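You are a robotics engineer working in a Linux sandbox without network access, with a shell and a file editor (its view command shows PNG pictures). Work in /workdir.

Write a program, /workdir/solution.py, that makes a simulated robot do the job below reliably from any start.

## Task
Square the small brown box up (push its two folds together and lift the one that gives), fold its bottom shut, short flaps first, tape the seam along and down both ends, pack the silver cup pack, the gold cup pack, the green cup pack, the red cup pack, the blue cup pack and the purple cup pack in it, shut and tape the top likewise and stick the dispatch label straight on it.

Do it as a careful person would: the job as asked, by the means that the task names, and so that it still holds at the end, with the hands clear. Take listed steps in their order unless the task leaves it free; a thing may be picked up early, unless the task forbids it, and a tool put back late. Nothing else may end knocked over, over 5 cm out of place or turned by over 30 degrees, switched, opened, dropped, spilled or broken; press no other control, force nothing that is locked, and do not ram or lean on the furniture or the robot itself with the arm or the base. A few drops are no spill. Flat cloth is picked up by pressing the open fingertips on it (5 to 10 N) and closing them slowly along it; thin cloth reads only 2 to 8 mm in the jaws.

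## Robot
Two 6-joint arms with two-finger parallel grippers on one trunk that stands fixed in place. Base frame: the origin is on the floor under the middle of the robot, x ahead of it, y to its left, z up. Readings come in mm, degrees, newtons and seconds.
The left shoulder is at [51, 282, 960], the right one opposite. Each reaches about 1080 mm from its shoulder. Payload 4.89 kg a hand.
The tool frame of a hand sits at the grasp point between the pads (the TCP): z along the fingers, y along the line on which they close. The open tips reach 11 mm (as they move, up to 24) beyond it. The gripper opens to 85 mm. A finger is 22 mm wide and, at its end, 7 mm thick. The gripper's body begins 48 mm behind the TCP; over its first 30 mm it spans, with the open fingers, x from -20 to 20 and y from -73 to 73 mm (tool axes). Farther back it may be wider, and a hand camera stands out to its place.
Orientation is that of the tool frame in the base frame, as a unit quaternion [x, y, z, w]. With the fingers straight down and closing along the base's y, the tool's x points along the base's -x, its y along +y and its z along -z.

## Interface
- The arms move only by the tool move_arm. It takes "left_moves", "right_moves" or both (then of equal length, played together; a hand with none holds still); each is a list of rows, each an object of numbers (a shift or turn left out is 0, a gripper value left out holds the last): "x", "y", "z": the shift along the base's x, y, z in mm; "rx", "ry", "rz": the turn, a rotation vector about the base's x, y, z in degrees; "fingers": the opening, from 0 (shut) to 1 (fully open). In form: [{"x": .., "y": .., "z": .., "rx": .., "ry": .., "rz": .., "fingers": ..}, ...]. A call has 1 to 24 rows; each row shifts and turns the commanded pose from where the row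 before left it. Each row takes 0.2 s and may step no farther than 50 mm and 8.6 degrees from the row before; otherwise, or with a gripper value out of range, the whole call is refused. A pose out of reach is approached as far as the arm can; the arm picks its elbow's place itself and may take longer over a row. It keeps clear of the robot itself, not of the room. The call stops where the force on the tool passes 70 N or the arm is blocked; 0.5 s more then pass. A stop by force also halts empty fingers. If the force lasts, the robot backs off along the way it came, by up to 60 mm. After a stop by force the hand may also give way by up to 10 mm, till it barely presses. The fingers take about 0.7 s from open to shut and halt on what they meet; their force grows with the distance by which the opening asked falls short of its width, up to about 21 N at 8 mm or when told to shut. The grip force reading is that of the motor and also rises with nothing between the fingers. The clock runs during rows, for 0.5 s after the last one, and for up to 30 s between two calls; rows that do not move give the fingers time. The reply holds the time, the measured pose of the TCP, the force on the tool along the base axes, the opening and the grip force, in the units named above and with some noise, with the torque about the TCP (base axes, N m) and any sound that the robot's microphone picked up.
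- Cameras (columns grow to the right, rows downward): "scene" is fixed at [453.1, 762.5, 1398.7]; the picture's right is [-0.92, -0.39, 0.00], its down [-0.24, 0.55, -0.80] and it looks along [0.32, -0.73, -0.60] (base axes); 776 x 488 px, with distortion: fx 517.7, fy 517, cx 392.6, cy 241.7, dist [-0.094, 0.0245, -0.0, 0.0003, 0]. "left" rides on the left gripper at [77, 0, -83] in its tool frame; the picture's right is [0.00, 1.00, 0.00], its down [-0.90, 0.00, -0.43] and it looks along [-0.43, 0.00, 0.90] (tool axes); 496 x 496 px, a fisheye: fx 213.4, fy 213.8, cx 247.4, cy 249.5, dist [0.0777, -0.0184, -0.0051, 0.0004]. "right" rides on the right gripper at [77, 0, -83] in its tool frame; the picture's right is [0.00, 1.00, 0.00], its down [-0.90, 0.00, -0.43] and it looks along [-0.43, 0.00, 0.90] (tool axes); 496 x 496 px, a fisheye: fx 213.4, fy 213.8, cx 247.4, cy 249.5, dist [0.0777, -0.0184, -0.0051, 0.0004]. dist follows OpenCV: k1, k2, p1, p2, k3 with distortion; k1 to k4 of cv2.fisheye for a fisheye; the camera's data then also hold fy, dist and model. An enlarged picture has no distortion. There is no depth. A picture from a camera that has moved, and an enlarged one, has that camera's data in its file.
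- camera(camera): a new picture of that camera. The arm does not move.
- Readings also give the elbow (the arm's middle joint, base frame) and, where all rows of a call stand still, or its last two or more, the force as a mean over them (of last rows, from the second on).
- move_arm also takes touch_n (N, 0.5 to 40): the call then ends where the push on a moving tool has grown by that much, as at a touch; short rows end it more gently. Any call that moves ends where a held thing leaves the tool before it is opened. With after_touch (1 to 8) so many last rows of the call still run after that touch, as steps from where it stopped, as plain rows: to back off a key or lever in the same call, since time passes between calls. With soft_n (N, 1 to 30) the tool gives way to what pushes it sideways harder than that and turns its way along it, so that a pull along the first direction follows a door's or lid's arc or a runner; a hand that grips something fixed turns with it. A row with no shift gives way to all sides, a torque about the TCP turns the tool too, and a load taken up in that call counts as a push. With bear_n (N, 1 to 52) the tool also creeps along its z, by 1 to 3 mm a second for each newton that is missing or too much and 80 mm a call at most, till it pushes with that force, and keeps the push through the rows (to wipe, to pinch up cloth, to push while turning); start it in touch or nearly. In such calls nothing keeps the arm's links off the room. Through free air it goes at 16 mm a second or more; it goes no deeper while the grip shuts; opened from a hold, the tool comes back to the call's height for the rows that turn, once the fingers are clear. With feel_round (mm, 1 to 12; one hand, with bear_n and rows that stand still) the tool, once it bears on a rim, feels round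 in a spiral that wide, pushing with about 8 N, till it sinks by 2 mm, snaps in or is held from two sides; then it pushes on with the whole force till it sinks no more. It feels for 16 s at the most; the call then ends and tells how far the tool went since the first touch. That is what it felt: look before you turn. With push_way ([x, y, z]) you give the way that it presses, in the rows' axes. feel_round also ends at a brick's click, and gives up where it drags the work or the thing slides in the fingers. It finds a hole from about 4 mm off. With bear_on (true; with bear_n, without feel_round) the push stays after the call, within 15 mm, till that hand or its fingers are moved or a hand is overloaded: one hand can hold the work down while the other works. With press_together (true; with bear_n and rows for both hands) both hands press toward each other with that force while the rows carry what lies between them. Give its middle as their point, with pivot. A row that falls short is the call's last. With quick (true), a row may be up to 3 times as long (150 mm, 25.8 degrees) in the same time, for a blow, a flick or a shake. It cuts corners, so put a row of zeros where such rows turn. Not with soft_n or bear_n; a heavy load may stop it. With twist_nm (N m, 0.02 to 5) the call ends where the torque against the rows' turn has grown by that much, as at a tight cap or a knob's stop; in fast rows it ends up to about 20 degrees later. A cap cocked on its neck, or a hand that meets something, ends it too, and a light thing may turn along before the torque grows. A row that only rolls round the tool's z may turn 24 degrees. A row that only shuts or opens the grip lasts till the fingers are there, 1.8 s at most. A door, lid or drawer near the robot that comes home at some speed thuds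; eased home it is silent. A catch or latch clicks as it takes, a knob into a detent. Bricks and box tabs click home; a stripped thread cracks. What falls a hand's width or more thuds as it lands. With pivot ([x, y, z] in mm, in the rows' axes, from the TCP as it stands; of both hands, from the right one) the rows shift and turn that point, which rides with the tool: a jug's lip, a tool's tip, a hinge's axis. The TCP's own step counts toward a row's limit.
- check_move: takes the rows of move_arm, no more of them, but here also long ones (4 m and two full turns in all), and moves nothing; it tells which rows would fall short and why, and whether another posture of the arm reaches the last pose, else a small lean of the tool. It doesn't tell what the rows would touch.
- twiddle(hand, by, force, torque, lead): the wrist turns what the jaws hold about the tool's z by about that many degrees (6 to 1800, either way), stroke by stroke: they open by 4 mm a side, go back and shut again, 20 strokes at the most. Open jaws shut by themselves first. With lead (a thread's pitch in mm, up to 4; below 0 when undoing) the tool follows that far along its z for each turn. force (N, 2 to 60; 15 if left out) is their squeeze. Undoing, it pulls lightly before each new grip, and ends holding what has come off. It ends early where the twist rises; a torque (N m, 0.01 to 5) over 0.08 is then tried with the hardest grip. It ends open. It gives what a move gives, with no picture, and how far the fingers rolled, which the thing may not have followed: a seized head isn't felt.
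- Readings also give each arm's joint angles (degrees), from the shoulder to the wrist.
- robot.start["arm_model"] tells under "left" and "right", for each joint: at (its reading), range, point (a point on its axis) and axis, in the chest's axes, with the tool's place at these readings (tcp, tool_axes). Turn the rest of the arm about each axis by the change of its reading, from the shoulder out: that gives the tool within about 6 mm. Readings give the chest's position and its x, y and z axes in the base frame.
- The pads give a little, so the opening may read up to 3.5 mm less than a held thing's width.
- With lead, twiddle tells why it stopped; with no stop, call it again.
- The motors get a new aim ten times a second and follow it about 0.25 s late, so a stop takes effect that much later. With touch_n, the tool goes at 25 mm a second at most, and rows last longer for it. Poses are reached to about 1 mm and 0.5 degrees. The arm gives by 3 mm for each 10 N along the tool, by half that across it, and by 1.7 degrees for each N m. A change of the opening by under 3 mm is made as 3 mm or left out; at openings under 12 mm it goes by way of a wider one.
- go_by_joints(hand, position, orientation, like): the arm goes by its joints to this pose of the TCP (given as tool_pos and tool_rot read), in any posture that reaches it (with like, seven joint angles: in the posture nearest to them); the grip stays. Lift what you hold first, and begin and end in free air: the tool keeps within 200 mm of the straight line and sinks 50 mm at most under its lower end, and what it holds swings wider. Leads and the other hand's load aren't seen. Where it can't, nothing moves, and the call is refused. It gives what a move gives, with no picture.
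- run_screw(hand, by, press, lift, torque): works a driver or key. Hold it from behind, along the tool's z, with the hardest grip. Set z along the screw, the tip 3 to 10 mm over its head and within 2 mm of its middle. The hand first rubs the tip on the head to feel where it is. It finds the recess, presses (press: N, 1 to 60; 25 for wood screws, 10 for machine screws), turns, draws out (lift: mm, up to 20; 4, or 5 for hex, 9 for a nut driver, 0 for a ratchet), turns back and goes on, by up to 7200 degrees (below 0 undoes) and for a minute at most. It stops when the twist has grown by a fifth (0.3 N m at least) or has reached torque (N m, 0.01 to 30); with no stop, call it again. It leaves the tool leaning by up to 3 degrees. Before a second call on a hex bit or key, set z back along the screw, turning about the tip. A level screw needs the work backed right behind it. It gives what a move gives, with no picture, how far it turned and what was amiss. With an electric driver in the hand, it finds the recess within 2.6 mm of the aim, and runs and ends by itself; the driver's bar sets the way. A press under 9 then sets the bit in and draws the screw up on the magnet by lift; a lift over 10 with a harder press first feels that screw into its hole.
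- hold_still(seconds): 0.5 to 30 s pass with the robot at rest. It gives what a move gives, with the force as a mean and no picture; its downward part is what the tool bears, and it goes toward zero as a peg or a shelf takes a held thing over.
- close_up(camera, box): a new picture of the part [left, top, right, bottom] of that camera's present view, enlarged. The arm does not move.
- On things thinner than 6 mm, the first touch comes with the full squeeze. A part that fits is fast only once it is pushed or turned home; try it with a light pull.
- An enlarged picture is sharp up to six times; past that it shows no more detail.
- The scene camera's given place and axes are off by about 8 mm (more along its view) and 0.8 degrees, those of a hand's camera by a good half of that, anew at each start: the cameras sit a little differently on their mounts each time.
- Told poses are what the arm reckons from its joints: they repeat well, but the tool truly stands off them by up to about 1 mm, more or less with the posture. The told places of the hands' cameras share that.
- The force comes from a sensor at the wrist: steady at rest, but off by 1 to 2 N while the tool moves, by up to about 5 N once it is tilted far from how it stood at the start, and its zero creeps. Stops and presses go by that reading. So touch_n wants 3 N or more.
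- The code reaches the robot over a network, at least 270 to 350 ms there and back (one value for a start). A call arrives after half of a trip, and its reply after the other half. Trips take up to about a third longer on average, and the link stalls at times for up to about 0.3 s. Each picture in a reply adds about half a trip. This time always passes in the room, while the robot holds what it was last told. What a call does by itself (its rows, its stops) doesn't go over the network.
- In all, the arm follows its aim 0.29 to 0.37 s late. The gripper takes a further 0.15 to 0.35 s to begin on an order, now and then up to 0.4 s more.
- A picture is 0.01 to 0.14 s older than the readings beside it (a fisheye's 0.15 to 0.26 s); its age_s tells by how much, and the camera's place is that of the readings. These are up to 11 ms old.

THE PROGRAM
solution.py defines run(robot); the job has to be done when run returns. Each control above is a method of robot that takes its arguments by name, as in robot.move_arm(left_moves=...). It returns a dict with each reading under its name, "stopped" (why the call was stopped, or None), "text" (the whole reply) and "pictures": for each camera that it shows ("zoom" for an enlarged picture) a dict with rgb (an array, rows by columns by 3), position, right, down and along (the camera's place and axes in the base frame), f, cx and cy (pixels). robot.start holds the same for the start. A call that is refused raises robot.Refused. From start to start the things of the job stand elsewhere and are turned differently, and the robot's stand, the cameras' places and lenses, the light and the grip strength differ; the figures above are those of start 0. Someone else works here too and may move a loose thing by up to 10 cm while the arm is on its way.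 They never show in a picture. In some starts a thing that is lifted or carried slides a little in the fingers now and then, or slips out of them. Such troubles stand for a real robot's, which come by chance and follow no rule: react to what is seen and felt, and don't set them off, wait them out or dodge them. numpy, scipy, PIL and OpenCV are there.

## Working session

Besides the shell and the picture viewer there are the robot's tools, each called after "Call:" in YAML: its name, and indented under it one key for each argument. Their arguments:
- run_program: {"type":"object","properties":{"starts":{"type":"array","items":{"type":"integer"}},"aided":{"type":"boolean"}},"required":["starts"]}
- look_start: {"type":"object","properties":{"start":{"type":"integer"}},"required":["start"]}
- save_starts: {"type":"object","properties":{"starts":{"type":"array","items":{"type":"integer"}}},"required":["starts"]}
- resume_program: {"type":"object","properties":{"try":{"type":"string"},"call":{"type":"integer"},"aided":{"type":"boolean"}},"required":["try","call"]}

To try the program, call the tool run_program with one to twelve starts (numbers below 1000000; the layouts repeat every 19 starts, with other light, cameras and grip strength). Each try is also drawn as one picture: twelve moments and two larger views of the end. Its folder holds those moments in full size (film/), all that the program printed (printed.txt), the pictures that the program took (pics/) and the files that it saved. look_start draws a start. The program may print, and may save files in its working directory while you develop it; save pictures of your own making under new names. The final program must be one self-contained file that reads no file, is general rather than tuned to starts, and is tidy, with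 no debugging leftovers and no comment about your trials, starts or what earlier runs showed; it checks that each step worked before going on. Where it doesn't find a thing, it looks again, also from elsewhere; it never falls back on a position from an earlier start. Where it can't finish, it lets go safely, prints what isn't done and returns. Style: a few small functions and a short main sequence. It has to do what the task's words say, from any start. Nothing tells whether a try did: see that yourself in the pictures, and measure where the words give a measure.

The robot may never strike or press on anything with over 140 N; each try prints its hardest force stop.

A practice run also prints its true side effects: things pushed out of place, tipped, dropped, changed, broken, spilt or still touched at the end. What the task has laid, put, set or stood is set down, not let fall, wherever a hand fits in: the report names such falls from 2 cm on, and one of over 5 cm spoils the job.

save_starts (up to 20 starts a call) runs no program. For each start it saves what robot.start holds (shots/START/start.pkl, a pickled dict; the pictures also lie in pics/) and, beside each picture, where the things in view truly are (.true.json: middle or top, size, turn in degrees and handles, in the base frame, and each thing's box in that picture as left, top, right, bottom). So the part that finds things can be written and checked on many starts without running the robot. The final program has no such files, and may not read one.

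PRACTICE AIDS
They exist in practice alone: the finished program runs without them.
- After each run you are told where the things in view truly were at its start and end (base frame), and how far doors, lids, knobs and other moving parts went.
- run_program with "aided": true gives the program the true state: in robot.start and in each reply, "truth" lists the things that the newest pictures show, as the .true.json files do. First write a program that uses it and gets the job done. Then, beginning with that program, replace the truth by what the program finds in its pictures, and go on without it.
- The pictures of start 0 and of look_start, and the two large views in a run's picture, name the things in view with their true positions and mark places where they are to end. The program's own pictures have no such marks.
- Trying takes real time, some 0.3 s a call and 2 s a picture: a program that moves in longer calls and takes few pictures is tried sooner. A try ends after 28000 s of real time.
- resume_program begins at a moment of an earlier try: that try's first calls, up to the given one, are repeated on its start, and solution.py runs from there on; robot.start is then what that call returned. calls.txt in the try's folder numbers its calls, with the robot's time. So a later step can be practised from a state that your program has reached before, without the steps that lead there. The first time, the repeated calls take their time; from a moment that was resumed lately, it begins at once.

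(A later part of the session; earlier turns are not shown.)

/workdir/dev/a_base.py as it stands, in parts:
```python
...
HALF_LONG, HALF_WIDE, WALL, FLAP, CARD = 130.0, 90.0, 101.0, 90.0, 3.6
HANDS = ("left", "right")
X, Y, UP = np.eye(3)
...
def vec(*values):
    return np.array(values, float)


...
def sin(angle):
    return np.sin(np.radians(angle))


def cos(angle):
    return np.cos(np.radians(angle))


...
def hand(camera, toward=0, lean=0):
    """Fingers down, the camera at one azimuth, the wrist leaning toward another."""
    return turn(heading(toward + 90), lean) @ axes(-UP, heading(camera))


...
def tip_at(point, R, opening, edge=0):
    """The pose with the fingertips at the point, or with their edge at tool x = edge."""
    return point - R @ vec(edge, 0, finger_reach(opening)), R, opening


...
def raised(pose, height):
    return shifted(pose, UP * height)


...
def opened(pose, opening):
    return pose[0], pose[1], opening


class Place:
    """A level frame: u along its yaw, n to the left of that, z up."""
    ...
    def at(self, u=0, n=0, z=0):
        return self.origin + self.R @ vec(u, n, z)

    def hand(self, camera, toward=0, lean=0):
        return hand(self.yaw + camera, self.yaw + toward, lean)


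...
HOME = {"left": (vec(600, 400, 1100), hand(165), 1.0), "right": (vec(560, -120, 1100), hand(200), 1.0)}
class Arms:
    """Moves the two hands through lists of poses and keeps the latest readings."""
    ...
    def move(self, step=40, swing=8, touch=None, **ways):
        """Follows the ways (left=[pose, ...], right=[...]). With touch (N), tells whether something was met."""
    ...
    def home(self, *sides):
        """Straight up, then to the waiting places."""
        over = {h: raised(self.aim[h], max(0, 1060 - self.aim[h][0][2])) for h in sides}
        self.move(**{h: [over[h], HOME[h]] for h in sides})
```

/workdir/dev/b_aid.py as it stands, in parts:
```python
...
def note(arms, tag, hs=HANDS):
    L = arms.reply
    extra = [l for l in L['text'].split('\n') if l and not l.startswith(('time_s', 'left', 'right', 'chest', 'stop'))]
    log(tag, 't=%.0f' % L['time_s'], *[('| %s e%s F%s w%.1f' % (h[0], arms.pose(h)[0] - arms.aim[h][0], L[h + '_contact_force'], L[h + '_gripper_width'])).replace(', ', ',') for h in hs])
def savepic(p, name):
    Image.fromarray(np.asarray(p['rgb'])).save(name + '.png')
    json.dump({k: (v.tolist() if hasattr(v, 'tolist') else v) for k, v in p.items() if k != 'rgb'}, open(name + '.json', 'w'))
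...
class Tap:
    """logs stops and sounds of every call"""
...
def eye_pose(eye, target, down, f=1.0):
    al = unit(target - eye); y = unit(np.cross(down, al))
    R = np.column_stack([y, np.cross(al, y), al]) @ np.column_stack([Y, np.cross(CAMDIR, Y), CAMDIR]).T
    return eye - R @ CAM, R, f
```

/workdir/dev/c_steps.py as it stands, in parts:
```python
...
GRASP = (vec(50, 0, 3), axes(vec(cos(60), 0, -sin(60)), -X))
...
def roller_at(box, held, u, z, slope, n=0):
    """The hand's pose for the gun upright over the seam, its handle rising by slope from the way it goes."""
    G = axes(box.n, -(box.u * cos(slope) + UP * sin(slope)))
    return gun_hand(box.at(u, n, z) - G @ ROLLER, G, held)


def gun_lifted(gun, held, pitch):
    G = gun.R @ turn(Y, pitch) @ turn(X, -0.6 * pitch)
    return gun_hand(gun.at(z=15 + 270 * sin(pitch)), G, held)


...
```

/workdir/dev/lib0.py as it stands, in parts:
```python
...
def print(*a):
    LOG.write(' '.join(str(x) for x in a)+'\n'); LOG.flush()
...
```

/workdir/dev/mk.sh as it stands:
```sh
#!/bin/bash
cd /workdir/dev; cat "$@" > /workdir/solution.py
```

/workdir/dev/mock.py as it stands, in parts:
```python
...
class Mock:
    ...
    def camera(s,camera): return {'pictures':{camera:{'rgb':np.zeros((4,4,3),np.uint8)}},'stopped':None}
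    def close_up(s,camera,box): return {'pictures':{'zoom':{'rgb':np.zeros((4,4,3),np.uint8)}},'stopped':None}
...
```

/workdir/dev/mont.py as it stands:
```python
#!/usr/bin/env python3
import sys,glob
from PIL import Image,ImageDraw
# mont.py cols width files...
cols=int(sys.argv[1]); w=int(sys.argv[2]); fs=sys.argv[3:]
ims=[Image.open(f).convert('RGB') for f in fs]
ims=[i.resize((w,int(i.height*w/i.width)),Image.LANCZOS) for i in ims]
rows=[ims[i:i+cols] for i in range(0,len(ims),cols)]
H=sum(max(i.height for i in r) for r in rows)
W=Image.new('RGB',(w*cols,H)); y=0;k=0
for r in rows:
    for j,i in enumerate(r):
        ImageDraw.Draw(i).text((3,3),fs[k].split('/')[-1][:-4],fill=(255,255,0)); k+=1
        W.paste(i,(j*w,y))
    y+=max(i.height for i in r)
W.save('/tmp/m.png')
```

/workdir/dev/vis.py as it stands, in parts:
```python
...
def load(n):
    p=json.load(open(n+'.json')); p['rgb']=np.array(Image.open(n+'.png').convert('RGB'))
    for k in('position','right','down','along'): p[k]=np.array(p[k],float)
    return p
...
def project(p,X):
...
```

View /tmp/m.png

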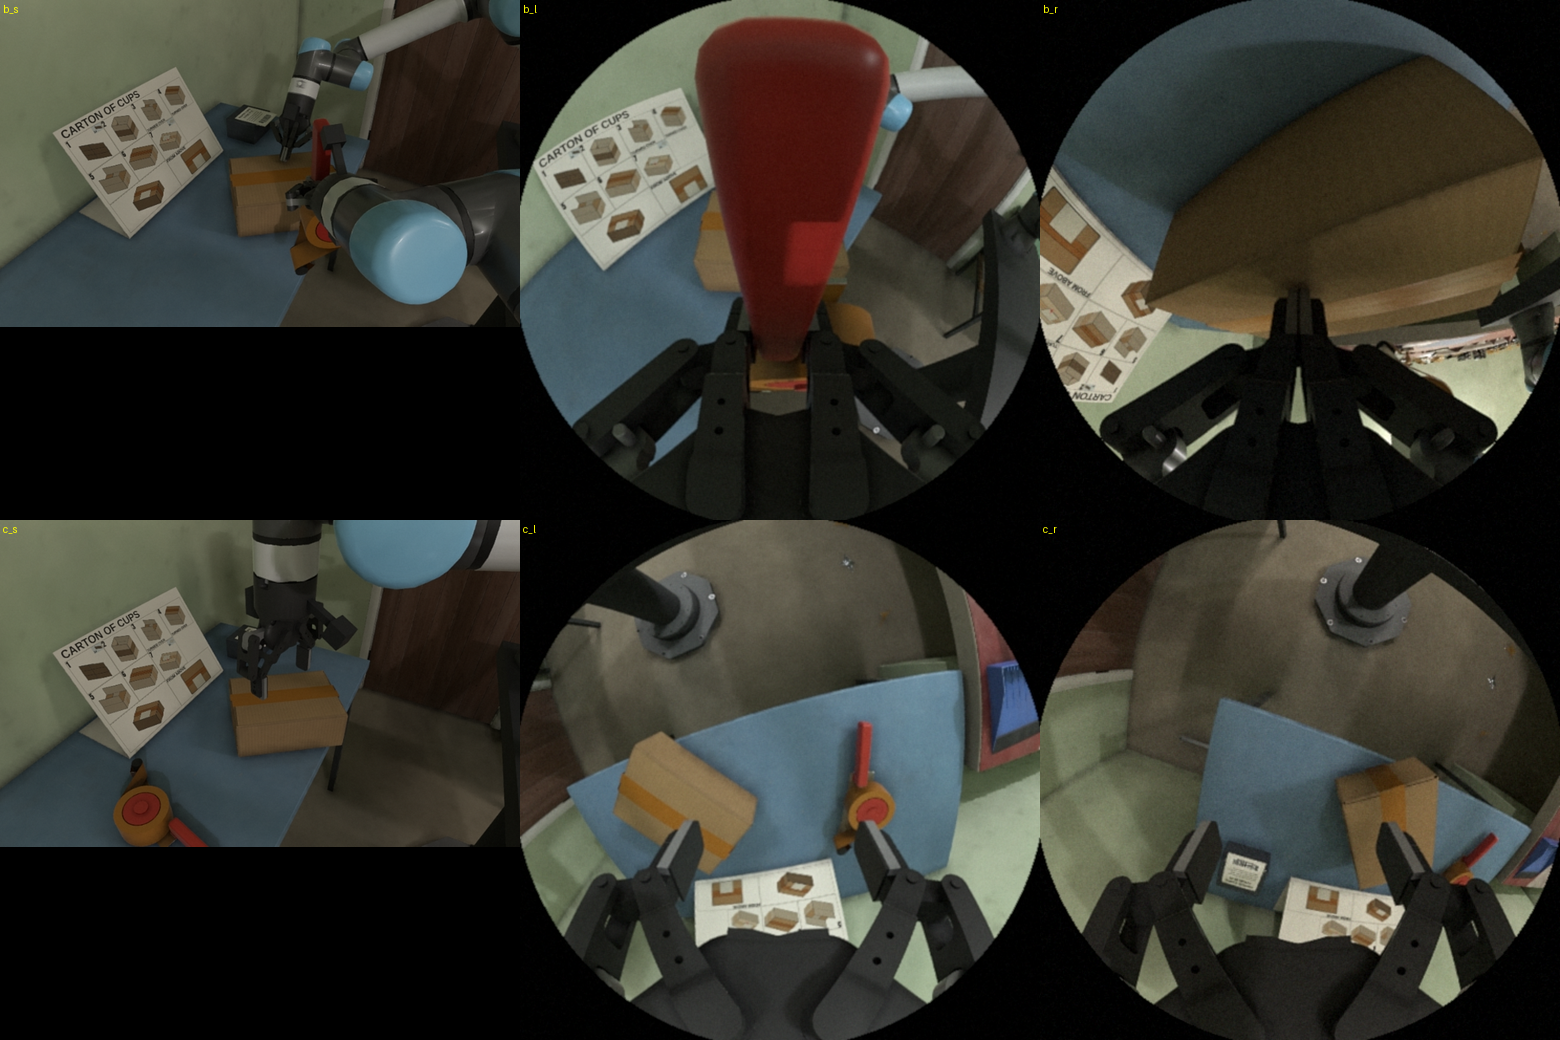

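```bash
cd /workdir/dev
cat m4.py; cat ../runs/024_start20/log.txt | cut -c1-160
```

```text
def inspect(arms, work):
    arms.home('left', 'right')
    arms.move(left=[eye_pose(work.at(-300, 60, 110), work.at(-130, 0, -10), UP)])
    r = arms.robot.close_up(camera='left', box=[150, 150, 350, 350]); savepic(r['pictures']['zoom'], 'near')
    arms.home('left')
    arms.move(left=[eye_pose(work.at(270, 150, 130), work.at(130, 0, -10), UP)])
    r = arms.robot.close_up(camera='left', box=[150, 150, 350, 350]); savepic(r['pictures']['zoom'], 'far')
    arms.home('left')

MOCK_START={'left':roller_at(Place(705,150,932,36),GRASP,-175,-55,110)[:2],'right':([731,92,960],hand(-89,-89,35))}
def run(robot):
    arms = Arms(Tap(robot)); arms.aim['left'] = opened(arms.aim['left'], 0)
    arms.aim['right'] = raised(opened(arms.aim['right'], 1), -6.6)
    work = Place(705, 150, 932, 36); gun = Place(694, 541, 769, -10)
    far = tape_seam(arms, work, GRASP)
    def roll(*stops, step=3):
        arms.move(left=[roller_at(work, GRASP, *s) for s in stops], step=step, swing=3)
        arms.rest()
        note(arms, "roll %s" % (np.round(stops[-1],1),), ['left'])
    def blade(b, z=-56, press=0):
        return (far + max(0, 23 * sin(b) - 9 * cos(b) - 11) + 2 - press, z + (21.7 - 9 * sin(b) - 23 * cos(b)) * (b > 47), b)
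    for b in (47, 55, 60, 65, 70, 75):
        roll(blade(b))
    roll(blade(75, press=3))
    roll(blade(75, press=-5))
    roll(blade(75, press=-5, z=-62))
    roll(blade(75, press=-15, z=-62))
    roll(blade(75, press=-30, z=-62))
    arms.move(left=[roller_at(work, GRASP, 190, 40, 80)], step=10)
    arms.move(left=[roller_at(work, GRASP, 150, 40, 85, 100), roller_at(work, GRASP, 20, 0, 85, 260)], step=20, swing=5)
    put_gun_back(arms, gun, GRASP)
    snap(arms, 'k', 'left', keys=['gun'])
    inspect(arms, work)
roll [-175  -55  110] t=165 | l e[ 1.  -0.8  0.1] F[1.1,-0.8,-3.7] w22.0
   feel -3.0 2.0
   feel 0.0 3.8
   feel 2.3 4.9
   feel 3.7 5.4
   feel 4.8 5.7
   feel 5.7 6.3
   ! move_arm 188.6 heard: rip, rip
roll [-129.3   17.   110. ] t=190 | l e[ 0.6 -0.6 -0.8] F[1.4,-0.8,-3.5] w22.0
   feel -3.0 3.0
   ! move_arm 196.8 heard: rip
   feel -0.2 7.3
   ! move_arm 200.3 heard: rip
roll [-100.     9.2  105. ] t=202 | l e[0.9 0.4 1.6] F[1.2,-1.5,3.7] w22.0
   ! move_arm 203.4 stopped in row 3 (right hand): the held thing left the tool; the commanded pose is now the
   ! move_arm 213.4 heard: rip, rip, rip
   ! move_arm 218.0 heard: rip, rip
roll [120.    9.2  42. ] t=219 | l e[-0.5 -0.1  1.2] F[3.6,-1.0,-0.8] w22.0
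roll [150   2  35] t=224 | l e[0.5 0.1 0.7] F[3.6,-0.7,-3.3] w22.0
   feel -3.0 -0.6
   feel 0.0 1.3
   ! move_arm 233.7 heard: rip
   feel 3.0 3.5
   feel 5.4 5.2
   feel 6.7 5.1
   ! move_arm 241.0 heard: rip
   feel 8.0 6.8
   ! move_arm 244.7 heard: rip
roll [132. -56.  35.] t=246 | l e[1.9 2.1 1.8] F[9.4,2.6,-2.1] w22.3
   ! move_arm 249.5 heard: snap
roll [134. -56.  47.] t=251 | l e[1.6 1.3 0.8] F[7.4,2.5,-3.1] w22.3
roll [136.6 -54.9  55. ] t=255 | l e[1.8 2.6 3.1] F[10.0,3.4,0.1] w22.3
roll [138.4 -53.6  60. ] t=258 | l e[2.2 3.6 3.3] F[10.2,4.2,1.9] w22.3
roll [140.  -52.2  65. ] t=262 | l e[2.3 3.5 5.4] F[10.1,5.3,3.8] w22.3
roll [141.5 -50.6  70. ] t=265 | l e[1.8 4.2 6.6] F[11.4,5.9,7.4] w22.3
roll [142.9 -48.9  75. ] t=269 | l e[2.1 4.2 7.2] F[11.3,5.4,9.7] w22.9
roll [139.9 -48.9  75. ] t=271 | l e[2.6 3.9 7.5] F[12.0,6.1,9.9] w23.2
roll [147.9 -48.9  75. ] t=274 | l e[1.3 2.1 5.1] F[6.2,1.8,5.1] w23.2
roll [147.9 -54.9  75. ] t=277 | l e[1.7 3.4 9.4] F[10.5,4.1,12.7] w23.2
roll [157.9 -54.9  75. ] t=280 | l e[1.1 2.3 3.7] F[6.3,2.0,3.4] w23.2
roll [172.9 -54.9  75. ] t=283 | l e[0.  0.8 0.6] F[1.8,-0.5,-3.6] w22.3
gun down t=303 | l e[-0.9  1.2  1.9] F[-0.3,-0.4,-2.3] w22.0 | r e[-0.7 -0.4  6.7] F[-5.4,-4.4,16.0] w0.0
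   k bbf=90.3 btf=1.0 bw=91.3 fbf=90.3 ftf=0.3 lbf=93.0 ltf=-0.0 lw=88.7 rbf=92.4 | in [705.0, 150.0, 926.0] -143.0 | front [650.0, 223.0, 881.0] -143.0 90
    T red tape gun {'centre': [789.0, 541.0, 769.0], 'size': [307.0, 125.0, 58.0], 'yaw': -11.0, 'tilt': 0, 'handles': [[694.0, 542.0, 769.0]]}
```

```bash
cd /workdir/dev; cat >> b_aid.py <<'EOF'
def inspect(arms, work, tag=''):
    arms.move(left=[eye_pose(work.at(-290, 70, 60), work.at(-130, 0, -40), UP)])
    r = arms.robot.close_up(camera='left', box=[150, 150, 350, 350]); savepic(r['pictures']['zoom'], tag + 'near')
    arms.home('left')
    arms.move(left=[eye_pose(work.at(260, 150, 110), work.at(130, 0, -30), UP)])
    r = arms.robot.close_up(camera='left', box=[160, 160, 340, 340]); savepic(r['pictures']['zoom'], tag + 'far')
    arms.home('left')
EOF
cat > m10.py <<'EOF'

def run(robot):
    arms = Arms(Tap(robot))
    work = Place(704.5, 146, 844.6, 36)
    inspect(arms, work)
    arms.move(right=[eye_pose(vec(790, -130, 900), vec(940, -130, 815), UP)])
    r = arms.robot.camera(camera='right'); savepic(r['pictures']['right'], 'lab1')
    r = arms.robot.close_up(camera='right', box=[130, 130, 370, 370]); savepic(r['pictures']['zoom'], 'lab1z')
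    arms.move(right=[eye_pose(vec(850, -280, 850), vec(920, -130, 810), UP)])
    r = arms.robot.close_up(camera='right', box=[130, 130, 370, 370]); savepic(r['pictures']['zoom'], 'lab2z')
    arms.home('right')
MOCK_START = {h: HOME[h][:2] for h in HANDS}
EOF
./mk.sh a_base.py b_aid.py c_steps.py m10.py; ./py mock.py | cut -c1-170; ls ../runs/00[2-6]*/ | head -60
```

```text
1 l p[537  56 880] q[ 34  24 118 168 114  41] step7 s5=0.91 e97..121 clear 66 Lw3/fore
2 l p[ 600  400 1100] q[-12   5  92  96  90 -27] step8 s5=0.91 e92..117 clear 44 Lpalm/Rf1
3 l p[817 313 920] q[ -11   42   67  100   62 -108] step8 s5=0.88 e67..92 clear 70 Lw3/fore
4 l p[ 600  400 1100] q[-12   5  92  96  90 -27] step8 s5=0.88 e52..92 clear 70 Lw3/fore
5 r p[ 901 -130  876] q[ 12  51  70 156  97  10] step7 s5=0.99 e70..87 clear 74 Rw3/fore
6 r p[ 898 -178  857] q[ -5  54  73 150  43 -60] step10 s5=0.69 e73..78 clear 24 Rcam/cups
7 r p[ 560 -120 1100] q[18 10 85 95 90 -2] step7 s5=0.69 e64..86 clear 58 Rcam/cups
../runs/002_start1/:
calls.txt
card.png
cups.png
film
film.png
gun.png
pics
printed.txt
solution.py

../runs/003_start1/:
calls.txt
card0.json
card0.png
card1.json
card1.png
card2.json
card2.png
card3.json
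card3.png
film
film.png
gun0.json
gun0.png
gun1.json
gun1.png
gun2.json
gun2.png
gun3.json
gun3.png
gunz0.json
gunz0.png
gunz1.json
gunz1.png
gunz2.json
gunz2.png
gunz3.json
gunz3.png
pics
printed.txt
solution.py

../runs/004_start1/:
calls.txt
film
film.png
pics
printed.txt
s0.json
s0.png
s1.json
s1.png
s3.json
s3.png
s5.json
s5.png
s7.json
s7.png
s9.json
```

Call:
resume_program:
  try: "030_start20"
  call: 365

```text
start 20: the program ran to its end; ended at 806 s after 12 calls; force stops 0; side effects: none; picture: runs/031_start20/film.png
truly, at the start (base frame, mm): small brown box middle [765.0, 290.0, 742.0], turned -90.0 degrees; silver cup pack middle [615.0, -101.0, 774.0], turned -43.0 degrees; small brown box inside top [720.0, 290.0, 833.0], turned -90.0 degrees; gold cup pack middle [734.0, -74.0, 774.0], turned -174.0 degrees; green cup pack middle [830.0, -95.0, 774.0], turned -81.0 degrees; red cup pack middle [652.0, -217.0, 774.0], turned -124.0 degrees; blue cup pack middle [813.0, -228.0, 774.0], turned 87.0 degrees; purple cup pack middle [910.0, -250.0, 774.0], turned -121.0 degrees; dispatch label middle [940.0, -130.0, 815.0], turned -90.0 degrees; small brown box back bottom flap middle [669.0, 110.0, 752.0], turned to 0.0 degrees (shut 90.0, open 0.0); small brown box front bottom flap middle [669.0, 290.0, 742.0], turned to 0.0 degrees (shut 90.0, open 0.0); small brown box left bottom flap middle [673.0, 330.0, 749.0], turned to 0.0 degrees (shut 90.0, open 0.0); small brown box right bottom flap middle [673.0, 70.0, 745.0], turned to -0.0 degrees (shut 90.0, open 0.0); small brown box back wall middle [765.0, 110.0, 752.0], turned to 178.0 degrees (shut 90.0, open 0.0); label feeder middle [966.0, -130.0, 777.0], turned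 -90.0 degrees; small brown box left wall middle [765.0, 330.0, 749.0], turned to 2.0 degrees (shut 90.0, open 0.0)
truly, at the end (base frame, mm): small brown box middle [650.0, 220.0, 792.0], turned 36.0 degrees; dispatch label middle [940.0, -130.0, 815.0], turned -90.0 degrees; small brown box front top flap middle [677.0, 183.0, 843.0], turned to 90.1 degrees (shut 90.0, open 0.0); small brown box left top flap middle [636.0, 96.0, 839.0], turned to 90.0 degrees (shut 90.0, open 0.0); small brown box left wall middle [600.0, 68.0, 792.0], turned to 88.7 degrees (shut 90.0, open 0.0); small brown box right top flap middle [776.0, 197.0, 837.0], turned to 92.5 degrees (shut 90.0, open 0.0); small brown box back top flap middle [735.0, 111.0, 843.0], turned to 90.2 degrees (shut 90.0, open 0.0); small brown box right wall middle [813.0, 225.0, 792.0], turned to 88.7 degrees (shut 90.0, open 0.0); small brown box back wall middle [762.0, 74.0, 792.0], turned to 91.3 degrees (shut 90.0, open 0.0); red tape gun middle [793.0, 538.0, 769.0], turned -13.0 degrees; small brown box front bottom flap middle [677.0, 183.0, 742.0], turned to 90.0 degrees (shut 90.0, open 0.0)
truly, parts that move: small brown box back bottom flap turns from 90 (shut) to 0 (open) degrees: 0 at the start, 0 to 90 on the way, 90 at the end; small brown box front bottom flap turns from 90 (shut) to 0 (open) degrees: 0 at the start, 0 to 90 on the way, 90 at the end; small brown box left bottom flap turns from 90 (shut) to 0 (open) degrees: 0 at the start, 0 to 89.7 on the way, 89.7 at the end; small brown box right bottom flap turns from 90 (shut) to 0 (open) degrees: -0 at the start, -0 to 89.7 on the way, 89.7 at the end; small brown box back wall turns from 90 (shut) to 0 (open) degrees: 178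 at the start, 91.3 to 178 on the way, 91.3 at the end; small brown box left wall turns from 90 (shut) to 0 (open) degrees: 2 at the start, 2 to 88.7 on the way, 88.7 at the end; small brown box front top flap turns from 90 (shut) to 0 (open) degrees: 90.1 at the start, 90.1 to 90.3 on the way, 90.1 at the end; small brown box back top flap turns from 90 (shut) to 0 (open) degrees: 90.1 at the start, 90.1 to 90.3 on the way, 90.2 at the end
```

```bash
cd /workdir/runs/031_start20; cat log.txt | cut -c1-200; ../../dev/py ../../dev/mont.py 3 520 near.png far.png lab1.png lab1z.png lab2z.png ../003_start1/card3.png
```

```text
(no output)
```

View /tmp/m.png

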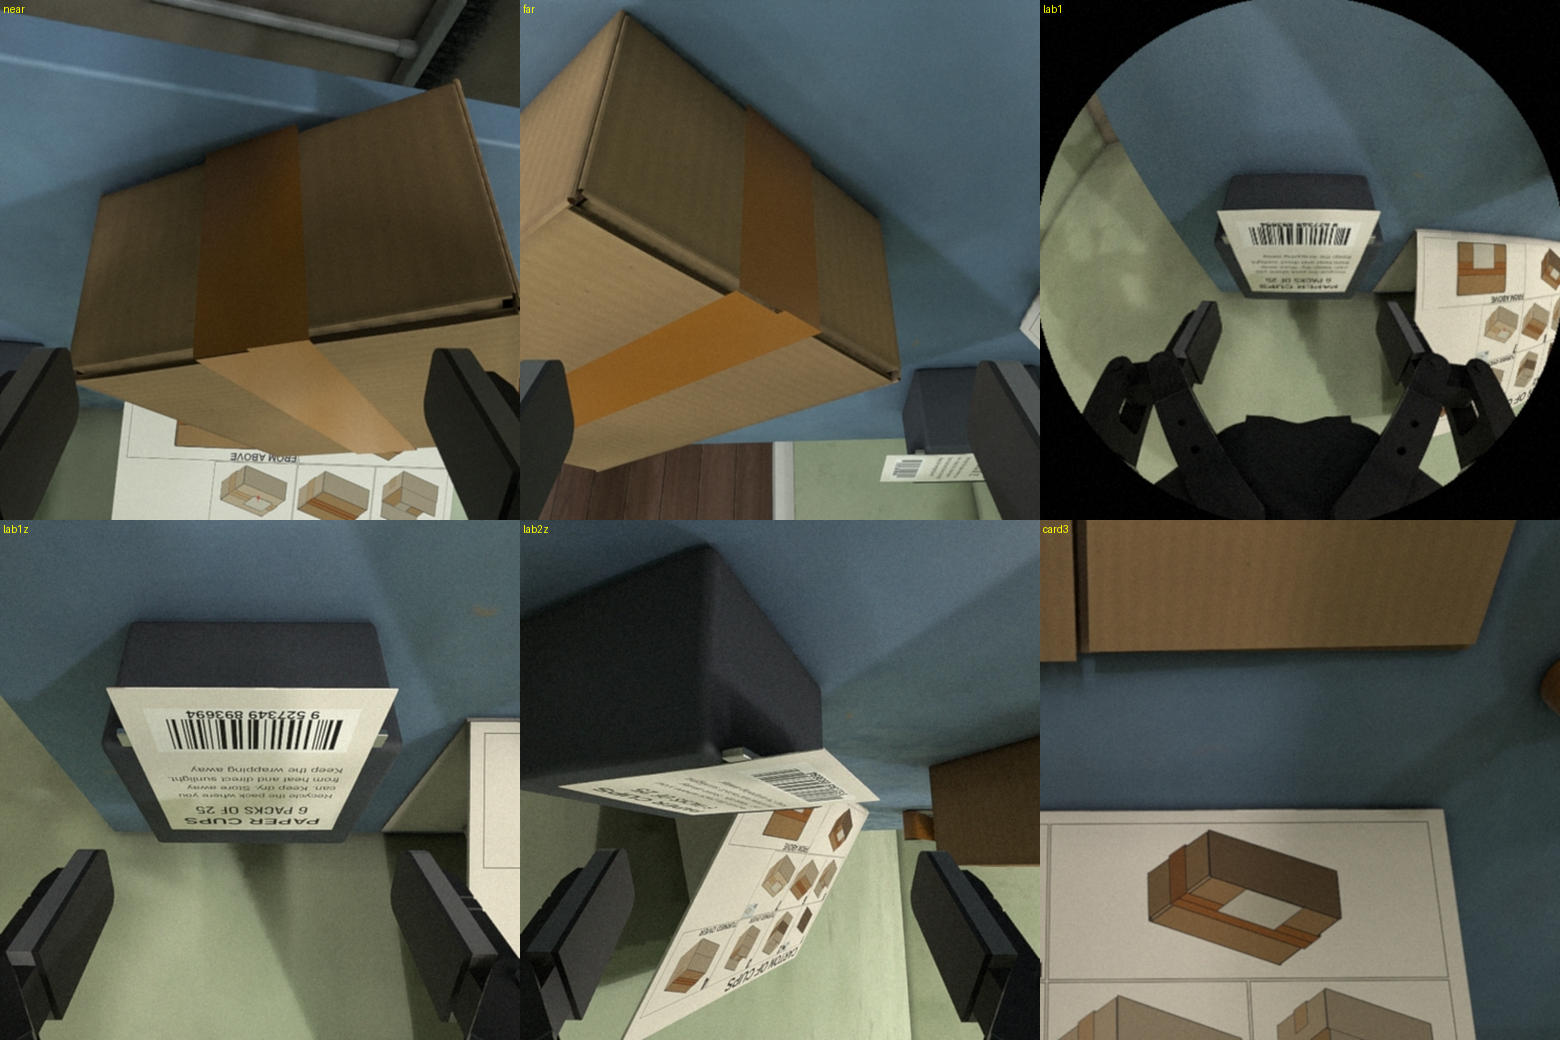

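```bash
cd /workdir/runs/031_start20; cat > /tmp/e.py <<'EOF'
from vis import *
import sys
def wall(p,u,yaw=36,c=(704.5,146,844.6),s=5):
    a=np.radians(yaw); U=np.array([np.cos(a),np.sin(a),0]); N=np.array([-np.sin(a),np.cos(a),0])
    n,z=np.meshgrid(np.arange(-50,50,1/s),np.arange(12,-112,-1/s))
    X=np.array(c)+u*U+n[...,None]*N+z[...,None]*np.array([0,0,1.])
    uv=project(p,X).astype(np.float32); im=cv2.remap(p['rgb'],uv[...,0],uv[...,1],cv2.INTER_CUBIC)
    g=cv2.GaussianBlur(im.astype(np.float32),(0,0),2)
    m=g[100:500,180:320].reshape(-1,3).mean(0)
    e=np.clip((g-m)*7+128,0,255).astype(np.uint8)
    for k in range(0,-110,-10): cv2.putText(im,str(k),(0,int((12-k)*s)),0,.4,(255,255,0))
    return np.hstack([im,e[:,80:420]])
Image.fromarray(np.hstack([wall(load('near'),-133.6),wall(load('far'),133.6)])).save('/tmp/m.png')
EOF
../../dev/py /tmp/e.py; ../../dev/py -c "
from PIL import Image
print(Image.open('../002_start1/card.png').size, Image.open('near.png').size)"
```

```text
(776, 487) (496, 496)
```

View /tmp/m.png

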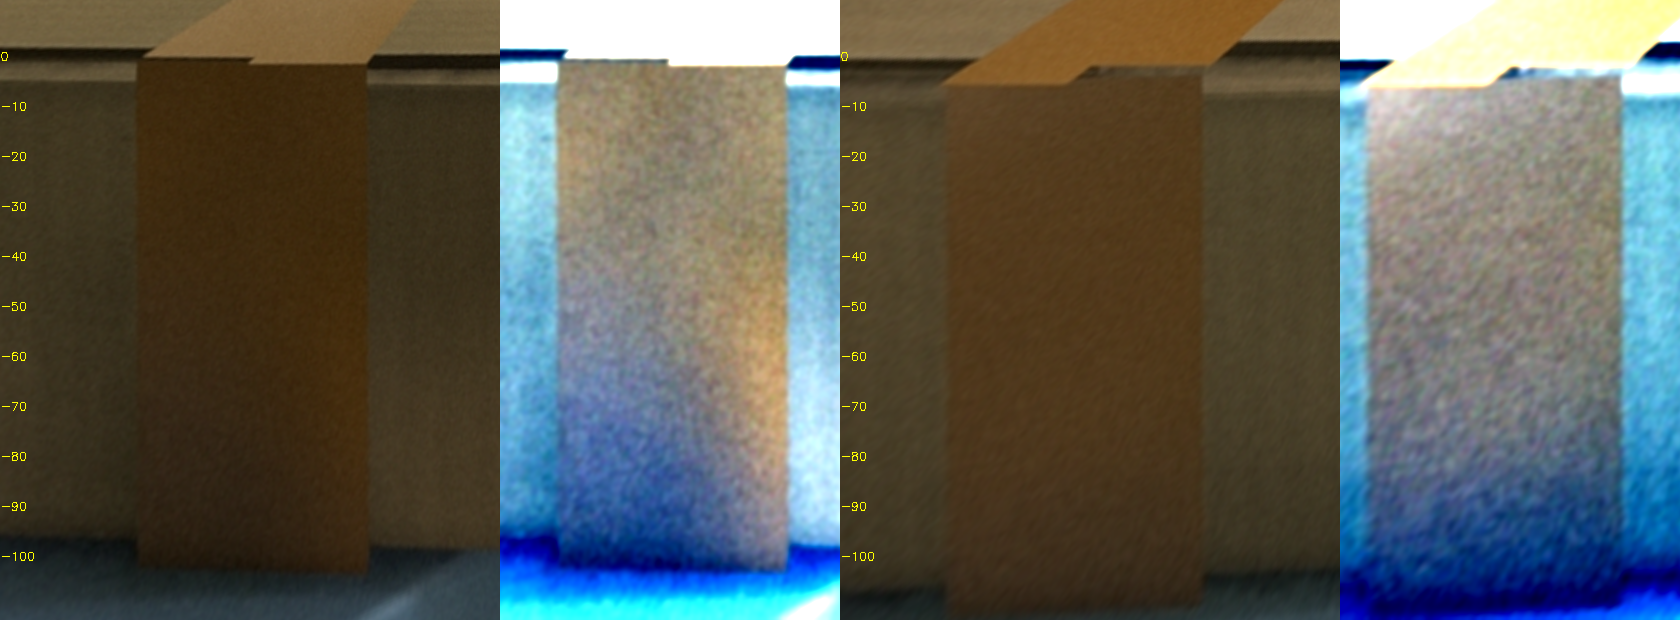

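View /workdir/runs/002_start1/card.png

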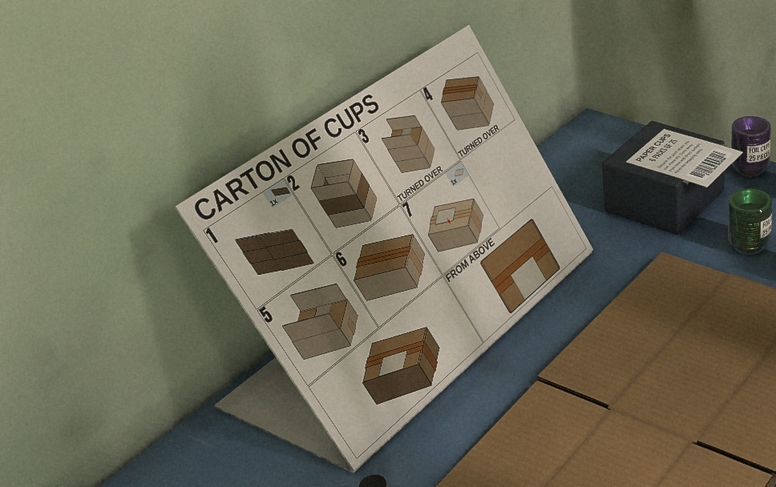

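```bash
cd /workdir/runs/003_start1; ../../dev/py ../../dev/mont.py 2 760 card0.png card1.png card2.png card3.png
```

```text
(no output)
```

View /tmp/m.png

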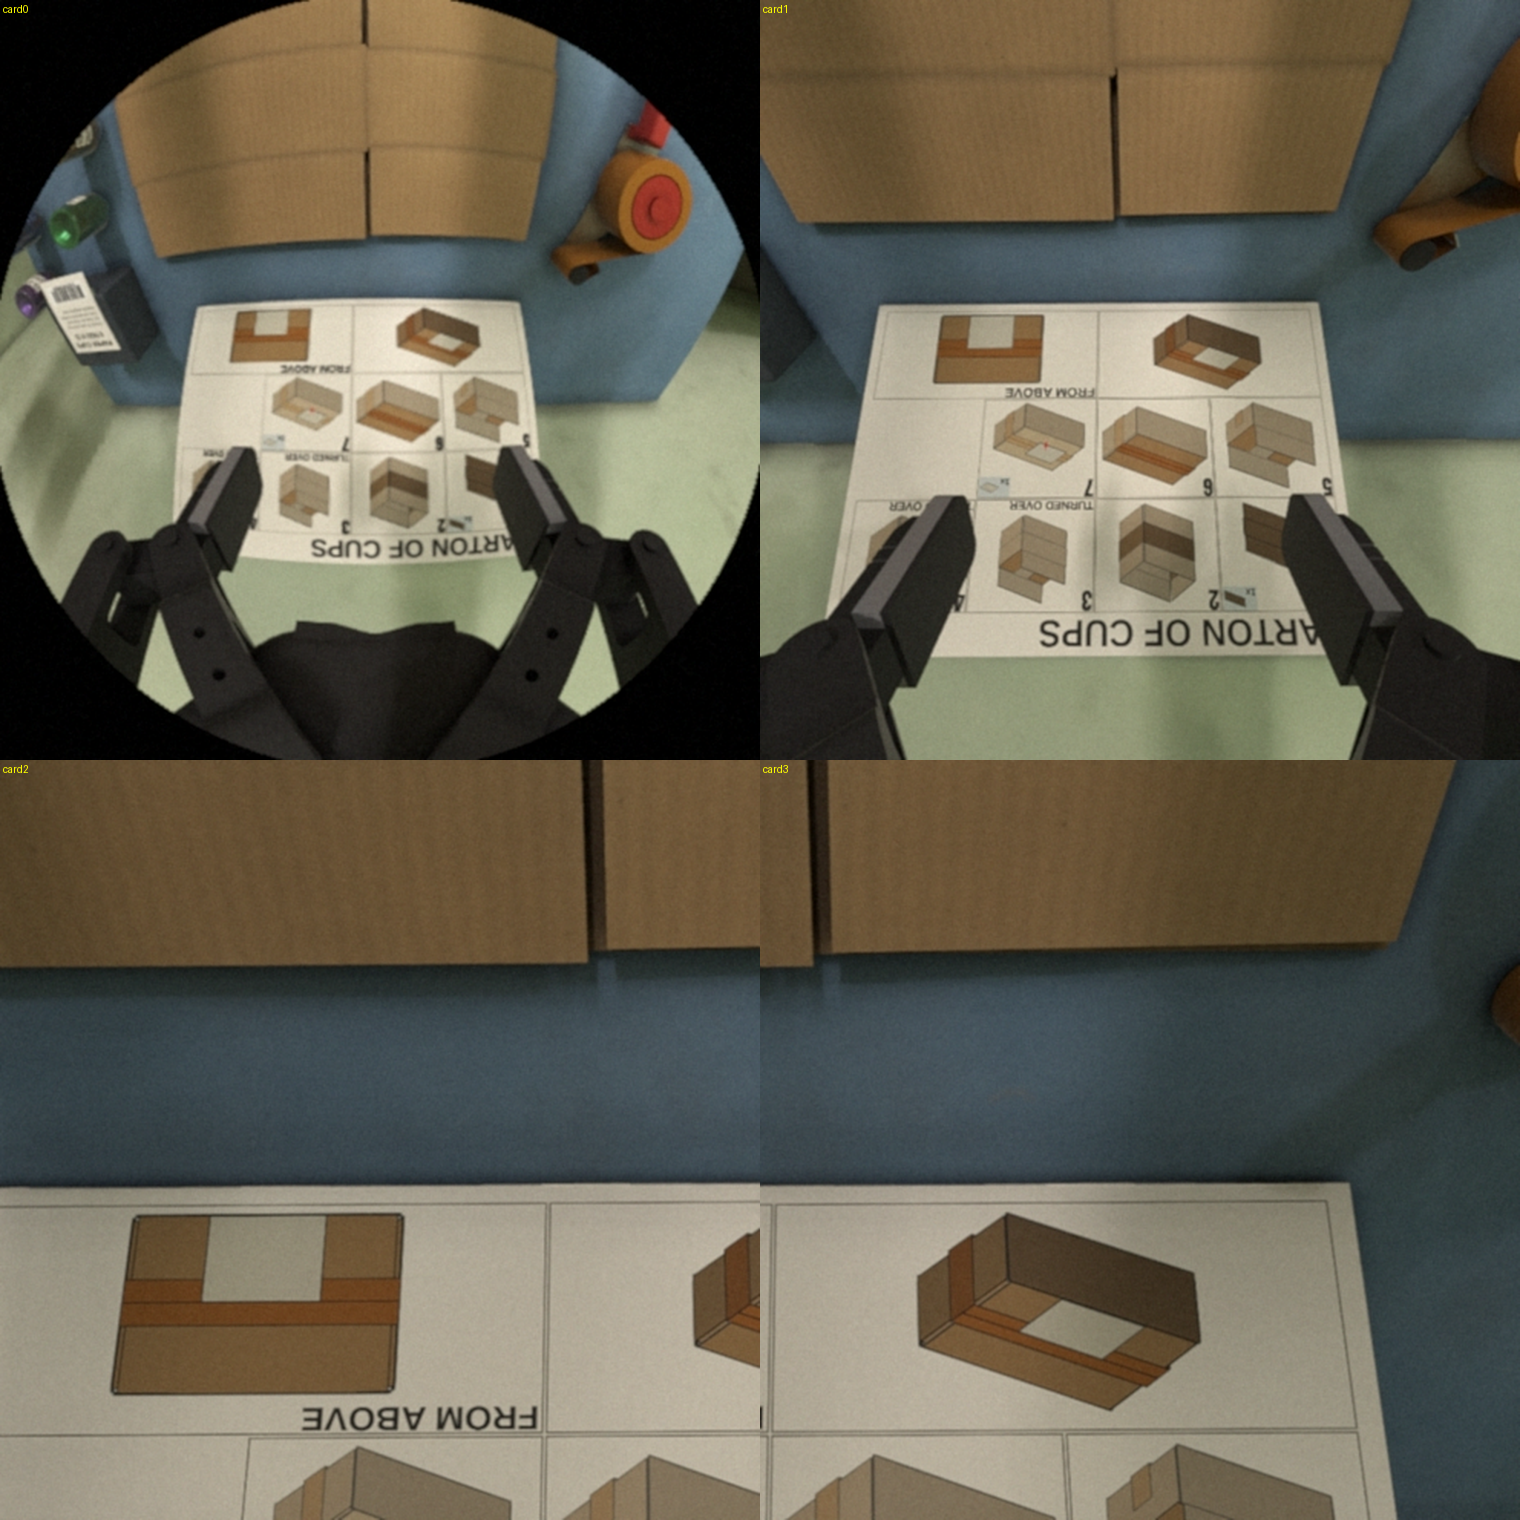

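```bash
cd /workdir/dev; cat > m9.py <<'EOF'

def run(robot):
    arms = Arms(Tap(robot))
    box = Place(704.5, 146, 844.6, 36)
    gun = Place(694, 541, 769, -11)
    held = GRASP
    arms.aim['left'] = gun_lifted(gun, held, 45)
    def at(*stop):
        return roller_at(box, held, *stop)
    def roll(*stops, step=6):
        arms.move(left=[at(*s) for s in stops], step=step, swing=4 if step < 20 else 5)
        note(arms, "roll %s" % (np.round(stops[-1], 1),), ["left"])
    roll((-20, 40, 90, 230), (-100, 40, 100, 90), (-170, 30, 110), (-170, -55, 110), step=25)
    roll((-140, -55, 110))
    roll((-136, -55, 110), step=4)
    roll((-132, -55, 110), step=4)
    for z in range(-51, -3, 4):
        roll((-132, z, 110), step=4)
    roll((-138, 10, 110), (-135, 18, 110), step=4)
    roll((-122, 21, 108), (-122, 8, 108), (-100, 8, 105), step=4)
    beside = tip_at(box.at(-10, -58, CARD), box.hand(-125, -125, 35), 0.0, 11)
    arms.aim['right'] = opened(arms.aim['right'], 1)
    arms.move(right=[raised(arms.aim["right"], 35), raised(beside, 25)], step=12)
    arms.move(right=[raised(beside, -9)], step=4)
    roll((0, 8, 80), (120, 8, 42), step=12)
    roll((131, 8, 38), (142, 8, 36), (150, 2, 35), step=4)
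    roll((151, -14, 35), (135.2, -14, 35), step=4)
    for z in range(-18, -60, -4):
        roll((135.2, z, 35))
    for b in (39, 43, 47, 50):
        roll((135.5, -58, b))
    roll((175, -55, 50), (185, 40, 70), step=12)
EOF
./mk.sh a_base.py b_aid.py c_steps.py m9.py
```

```text
(no output)
```

Call:
resume_program:
  try: "028_start20"
  call: 312

```text
start 20: the program ran to its end; ended at 744 s after 42 calls; force stops 0; side effects: cups carton back top is still touched; cups tape gun is still touched; picture: runs/032_start20/film.png
truly, at the start (base frame, mm): small brown box middle [765.0, 290.0, 742.0], turned -90.0 degrees; silver cup pack middle [615.0, -101.0, 774.0], turned -43.0 degrees; small brown box inside top [720.0, 290.0, 833.0], turned -90.0 degrees; gold cup pack middle [734.0, -74.0, 774.0], turned -174.0 degrees; green cup pack middle [830.0, -95.0, 774.0], turned -81.0 degrees; red cup pack middle [652.0, -217.0, 774.0], turned -124.0 degrees; blue cup pack middle [813.0, -228.0, 774.0], turned 87.0 degrees; purple cup pack middle [910.0, -250.0, 774.0], turned -121.0 degrees; dispatch label middle [940.0, -130.0, 815.0], turned -90.0 degrees; small brown box back bottom flap middle [669.0, 110.0, 752.0], turned to 0.0 degrees (shut 90.0, open 0.0); small brown box front bottom flap middle [669.0, 290.0, 742.0], turned to 0.0 degrees (shut 90.0, open 0.0); small brown box left bottom flap middle [673.0, 330.0, 749.0], turned to 0.0 degrees (shut 90.0, open 0.0); small brown box right bottom flap middle [673.0, 70.0, 745.0], turned to -0.0 degrees (shut 90.0, open 0.0); small brown box back wall middle [765.0, 110.0, 752.0], turned to 178.0 degrees (shut 90.0, open 0.0); label feeder middle [966.0, -130.0, 777.0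], turned -90.0 degrees; small brown box left wall middle [765.0, 330.0, 749.0], turned to 2.0 degrees (shut 90.0, open 0.0)
truly, at the end (base frame, mm): small brown box middle [650.0, 219.0, 792.0], turned 36.0 degrees; dispatch label middle [940.0, -130.0, 815.0], turned -90.0 degrees; small brown box back top flap middle [735.0, 111.0, 843.0], turned to 90.3 degrees (shut 90.0, open 0.0); red tape gun middle [857.0, 253.0, 1038.0], turned -144.0 degrees; small brown box back wall middle [762.0, 74.0, 792.0], turned to 91.3 degrees (shut 90.0, open 0.0); small brown box left top flap middle [636.0, 96.0, 839.0], turned to 90.0 degrees (shut 90.0, open 0.0); small brown box front top flap middle [677.0, 183.0, 843.0], turned to 90.2 degrees (shut 90.0, open 0.0); small brown box left wall middle [600.0, 68.0, 792.0], turned to 88.7 degrees (shut 90.0, open 0.0); small brown box front bottom flap middle [677.0, 183.0, 742.0], turned to 90.0 degrees (shut 90.0, open 0.0); small brown box right wall middle [812.0, 225.0, 792.0], turned to 88.7 degrees (shut 90.0, open 0.0); carton leaflet middle [1084.0, 220.0, 873.0], turned -90.0 degrees; label feeder middle [966.0, -130.0, 777.0], turned -90.0 degrees
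truly, parts that move: small brown box back bottom flap turns from 90 (shut) to 0 (open) degrees: 0 at the start, 0 to 0 on the way, 0 at the end; small brown box front bottom flap turns from 90 (shut) to 0 (open) degrees: 0 at the start, 0 to 90 on the way, 90 at the end; small brown box left bottom flap turns from 90 (shut) to 0 (open) degrees: 0 at the start, 0 to 0 on the way, 0 at the end; small brown box right bottom flap turns from 90 (shut) to 0 (open) degrees: -0 at the start, -0 to -0 on the way, -0 at the end; small brown box back wall turns from 90 (shut) to 0 (open) degrees: 178 at the start, 91.3 to 178 on the way, 91.3 at the end; small brown box left wall turns from 90 (shut) to 0 (open) degrees: 2 at the start, 2 to 88.7 on the way, 88.7 at the end; small brown box front top flap turns from 90 (shut) to 0 (open) degrees: 90.1 at the start, 90.1 to 90.3 on the way, 90.2 at the end; small brown box back top flap turns from 90 (shut) to 0 (open) degrees: 90.1 at the start, 90.1 to 90.3 on the way, 90.3 at the end
```

```bash
cd /workdir/runs/032_start20; cat log.txt | cut -c1-110
```

```text
roll [-170  -55  110] t=673 | l e[ 1.  -0.9 -0.1] F[1.5,-0.5,-3.1] w22.0
roll [-140  -55  110] t=675 | l e[ 0.9 -0.7 -0.3] F[0.4,-1.3,-3.5] w22.0
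   ! move_arm 675.9 heard: rip
roll [-136  -55  110] t=676 | l e[-0.2 -1.3  0. ] F[-2.5,-4.2,-3.3] w22.0
roll [-132  -55  110] t=677 | l e[-0.3 -1.7 -0.3] F[-4.3,-4.9,-3.0] w22.3
roll [-132  -51  110] t=678 | l e[-0.3 -1.5 -0.8] F[-3.2,-5.0,-4.7] w22.3
   ! move_arm 679.3 heard: snap, rip
roll [-132  -47  110] t=679 | l e[-0.3 -1.8 -1.4] F[-3.3,-4.2,-4.3] w22.3
roll [-132  -43  110] t=680 | l e[-0.4 -1.6 -1.1] F[-2.9,-4.4,-4.4] w22.3
roll [-132  -39  110] t=682 | l e[-0.4 -1.6 -0.9] F[-2.8,-4.8,-4.3] w22.3
   ! move_arm 682.7 heard: rip
roll [-132  -35  110] t=683 | l e[-0.3 -1.9 -1.1] F[-3.2,-4.5,-3.9] w22.3
roll [-132  -31  110] t=684 | l e[-0.5 -1.6 -0.7] F[-3.0,-4.3,-4.3] w22.3
roll [-132  -27  110] t=685 | l e[-0.2 -1.9 -1.2] F[-3.0,-4.2,-4.3] w22.3
roll [-132  -23  110] t=686 | l e[-0.1 -1.7 -1.2] F[-3.7,-3.8,-3.9] w22.3
roll [-132  -19  110] t=687 | l e[-0.1 -1.6 -0.9] F[-3.2,-4.0,-4.3] w22.3
   ! move_arm 688.5 heard: rip
roll [-132  -15  110] t=688 | l e[-0.1 -1.6 -0.7] F[-3.3,-4.2,-4.4] w22.3
roll [-132  -11  110] t=690 | l e[ 0.  -1.8 -0.6] F[-3.3,-4.2,-4.1] w22.3
roll [-132   -7  110] t=691 | l e[-0.2 -1.4 -0.8] F[-3.4,-4.4,-4.8] w22.3
roll [-135   18  110] t=693 | l e[ 0.7 -0.7 -0.1] F[1.4,-0.4,-4.0] w22.0
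   ! move_arm 697.7 heard: rip, rip
roll [-100    8  105] t=698 | l e[0.5 0.1 1.1] F[1.0,-1.8,3.4] w22.0
   ! move_arm 699.5 stopped in row 3 (right hand): the held thing left the tool; the commanded pose is now the
   ! move_arm 710.2 heard: rip, rip, rip
   ! move_arm 714.7 heard: rip, rip, rip
roll [120   8  42] t=715 | l e[-0.6 -0.7  0.6] F[2.7,-1.6,-0.5] w22.3
roll [150   2  35] t=719 | l e[-0.2 -0.6  0.1] F[3.7,-1.1,-2.9] w22.0
   ! move_arm 721.4 heard: rip
roll [135.2 -14.   35. ] t=721 | l e[1.4 2.2 0.8] F[9.0,3.4,-2.9] w22.3
   ! move_arm 722.6 heard: rip
roll [135.2 -18.   35. ] t=723 | l e[1.5 2.  1.5] F[9.3,3.2,-2.5] w22.3
roll [135.2 -22.   35. ] t=724 | l e[1.9 2.  1.7] F[8.6,3.2,-1.6] w22.3
roll [135.2 -26.   35. ] t=725 | l e[2.  2.2 0.9] F[8.6,3.5,-2.6] w22.3
roll [135.2 -30.   35. ] t=726 | l e[1.4 1.6 1.1] F[9.2,3.1,-2.3] w22.3
roll [135.2 -34.   35. ] t=727 | l e[1.5 1.6 1.8] F[9.7,3.9,-2.5] w22.3
   ! move_arm 728.3 heard: rip
roll [135.2 -38.   35. ] t=728 | l e[1.4 2.2 1.3] F[8.8,3.0,-2.1] w22.3
roll [135.2 -42.   35. ] t=729 | l e[1.4 1.8 1.2] F[8.9,3.4,-2.4] w22.3
roll [135.2 -46.   35. ] t=731 | l e[1.6 1.8 1.9] F[8.8,2.8,-2.6] w22.3
   ! move_arm 731.7 heard: snap, rip
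roll [135.2 -50.   35. ] t=732 | l e[1.4 1.7 1.8] F[8.9,3.3,-2.5] w22.3
roll [135.2 -54.   35. ] t=733 | l e[2.  1.6 1. ] F[8.5,3.1,-2.0] w22.3
roll [135.2 -58.   35. ] t=734 | l e[1.3 2.3 1.2] F[9.3,2.4,-2.3] w22.3
roll [135.5 -58.   39. ] t=736 | l e[1.3 2.1 0.7] F[7.8,2.5,-4.3] w22.3
roll [135.5 -58.   43. ] t=737 | l e[1.2 2.  0.3] F[7.0,1.7,-4.1] w22.3
   ! move_arm 738.6 heard: snap
roll [135.5 -58.   47. ] t=739 | l e[1.8 2.3 0.8] F[9.2,3.4,-3.5] w22.3
roll [135.5 -58.   50. ] t=740 | l e[2.4 2.8 1.9] F[10.5,5.0,-1.3] w22.3
roll [185  40  70] t=744 | l e[ 1.  -1.1  1. ] F[2.1,-0.5,-4.0] w22.3
```

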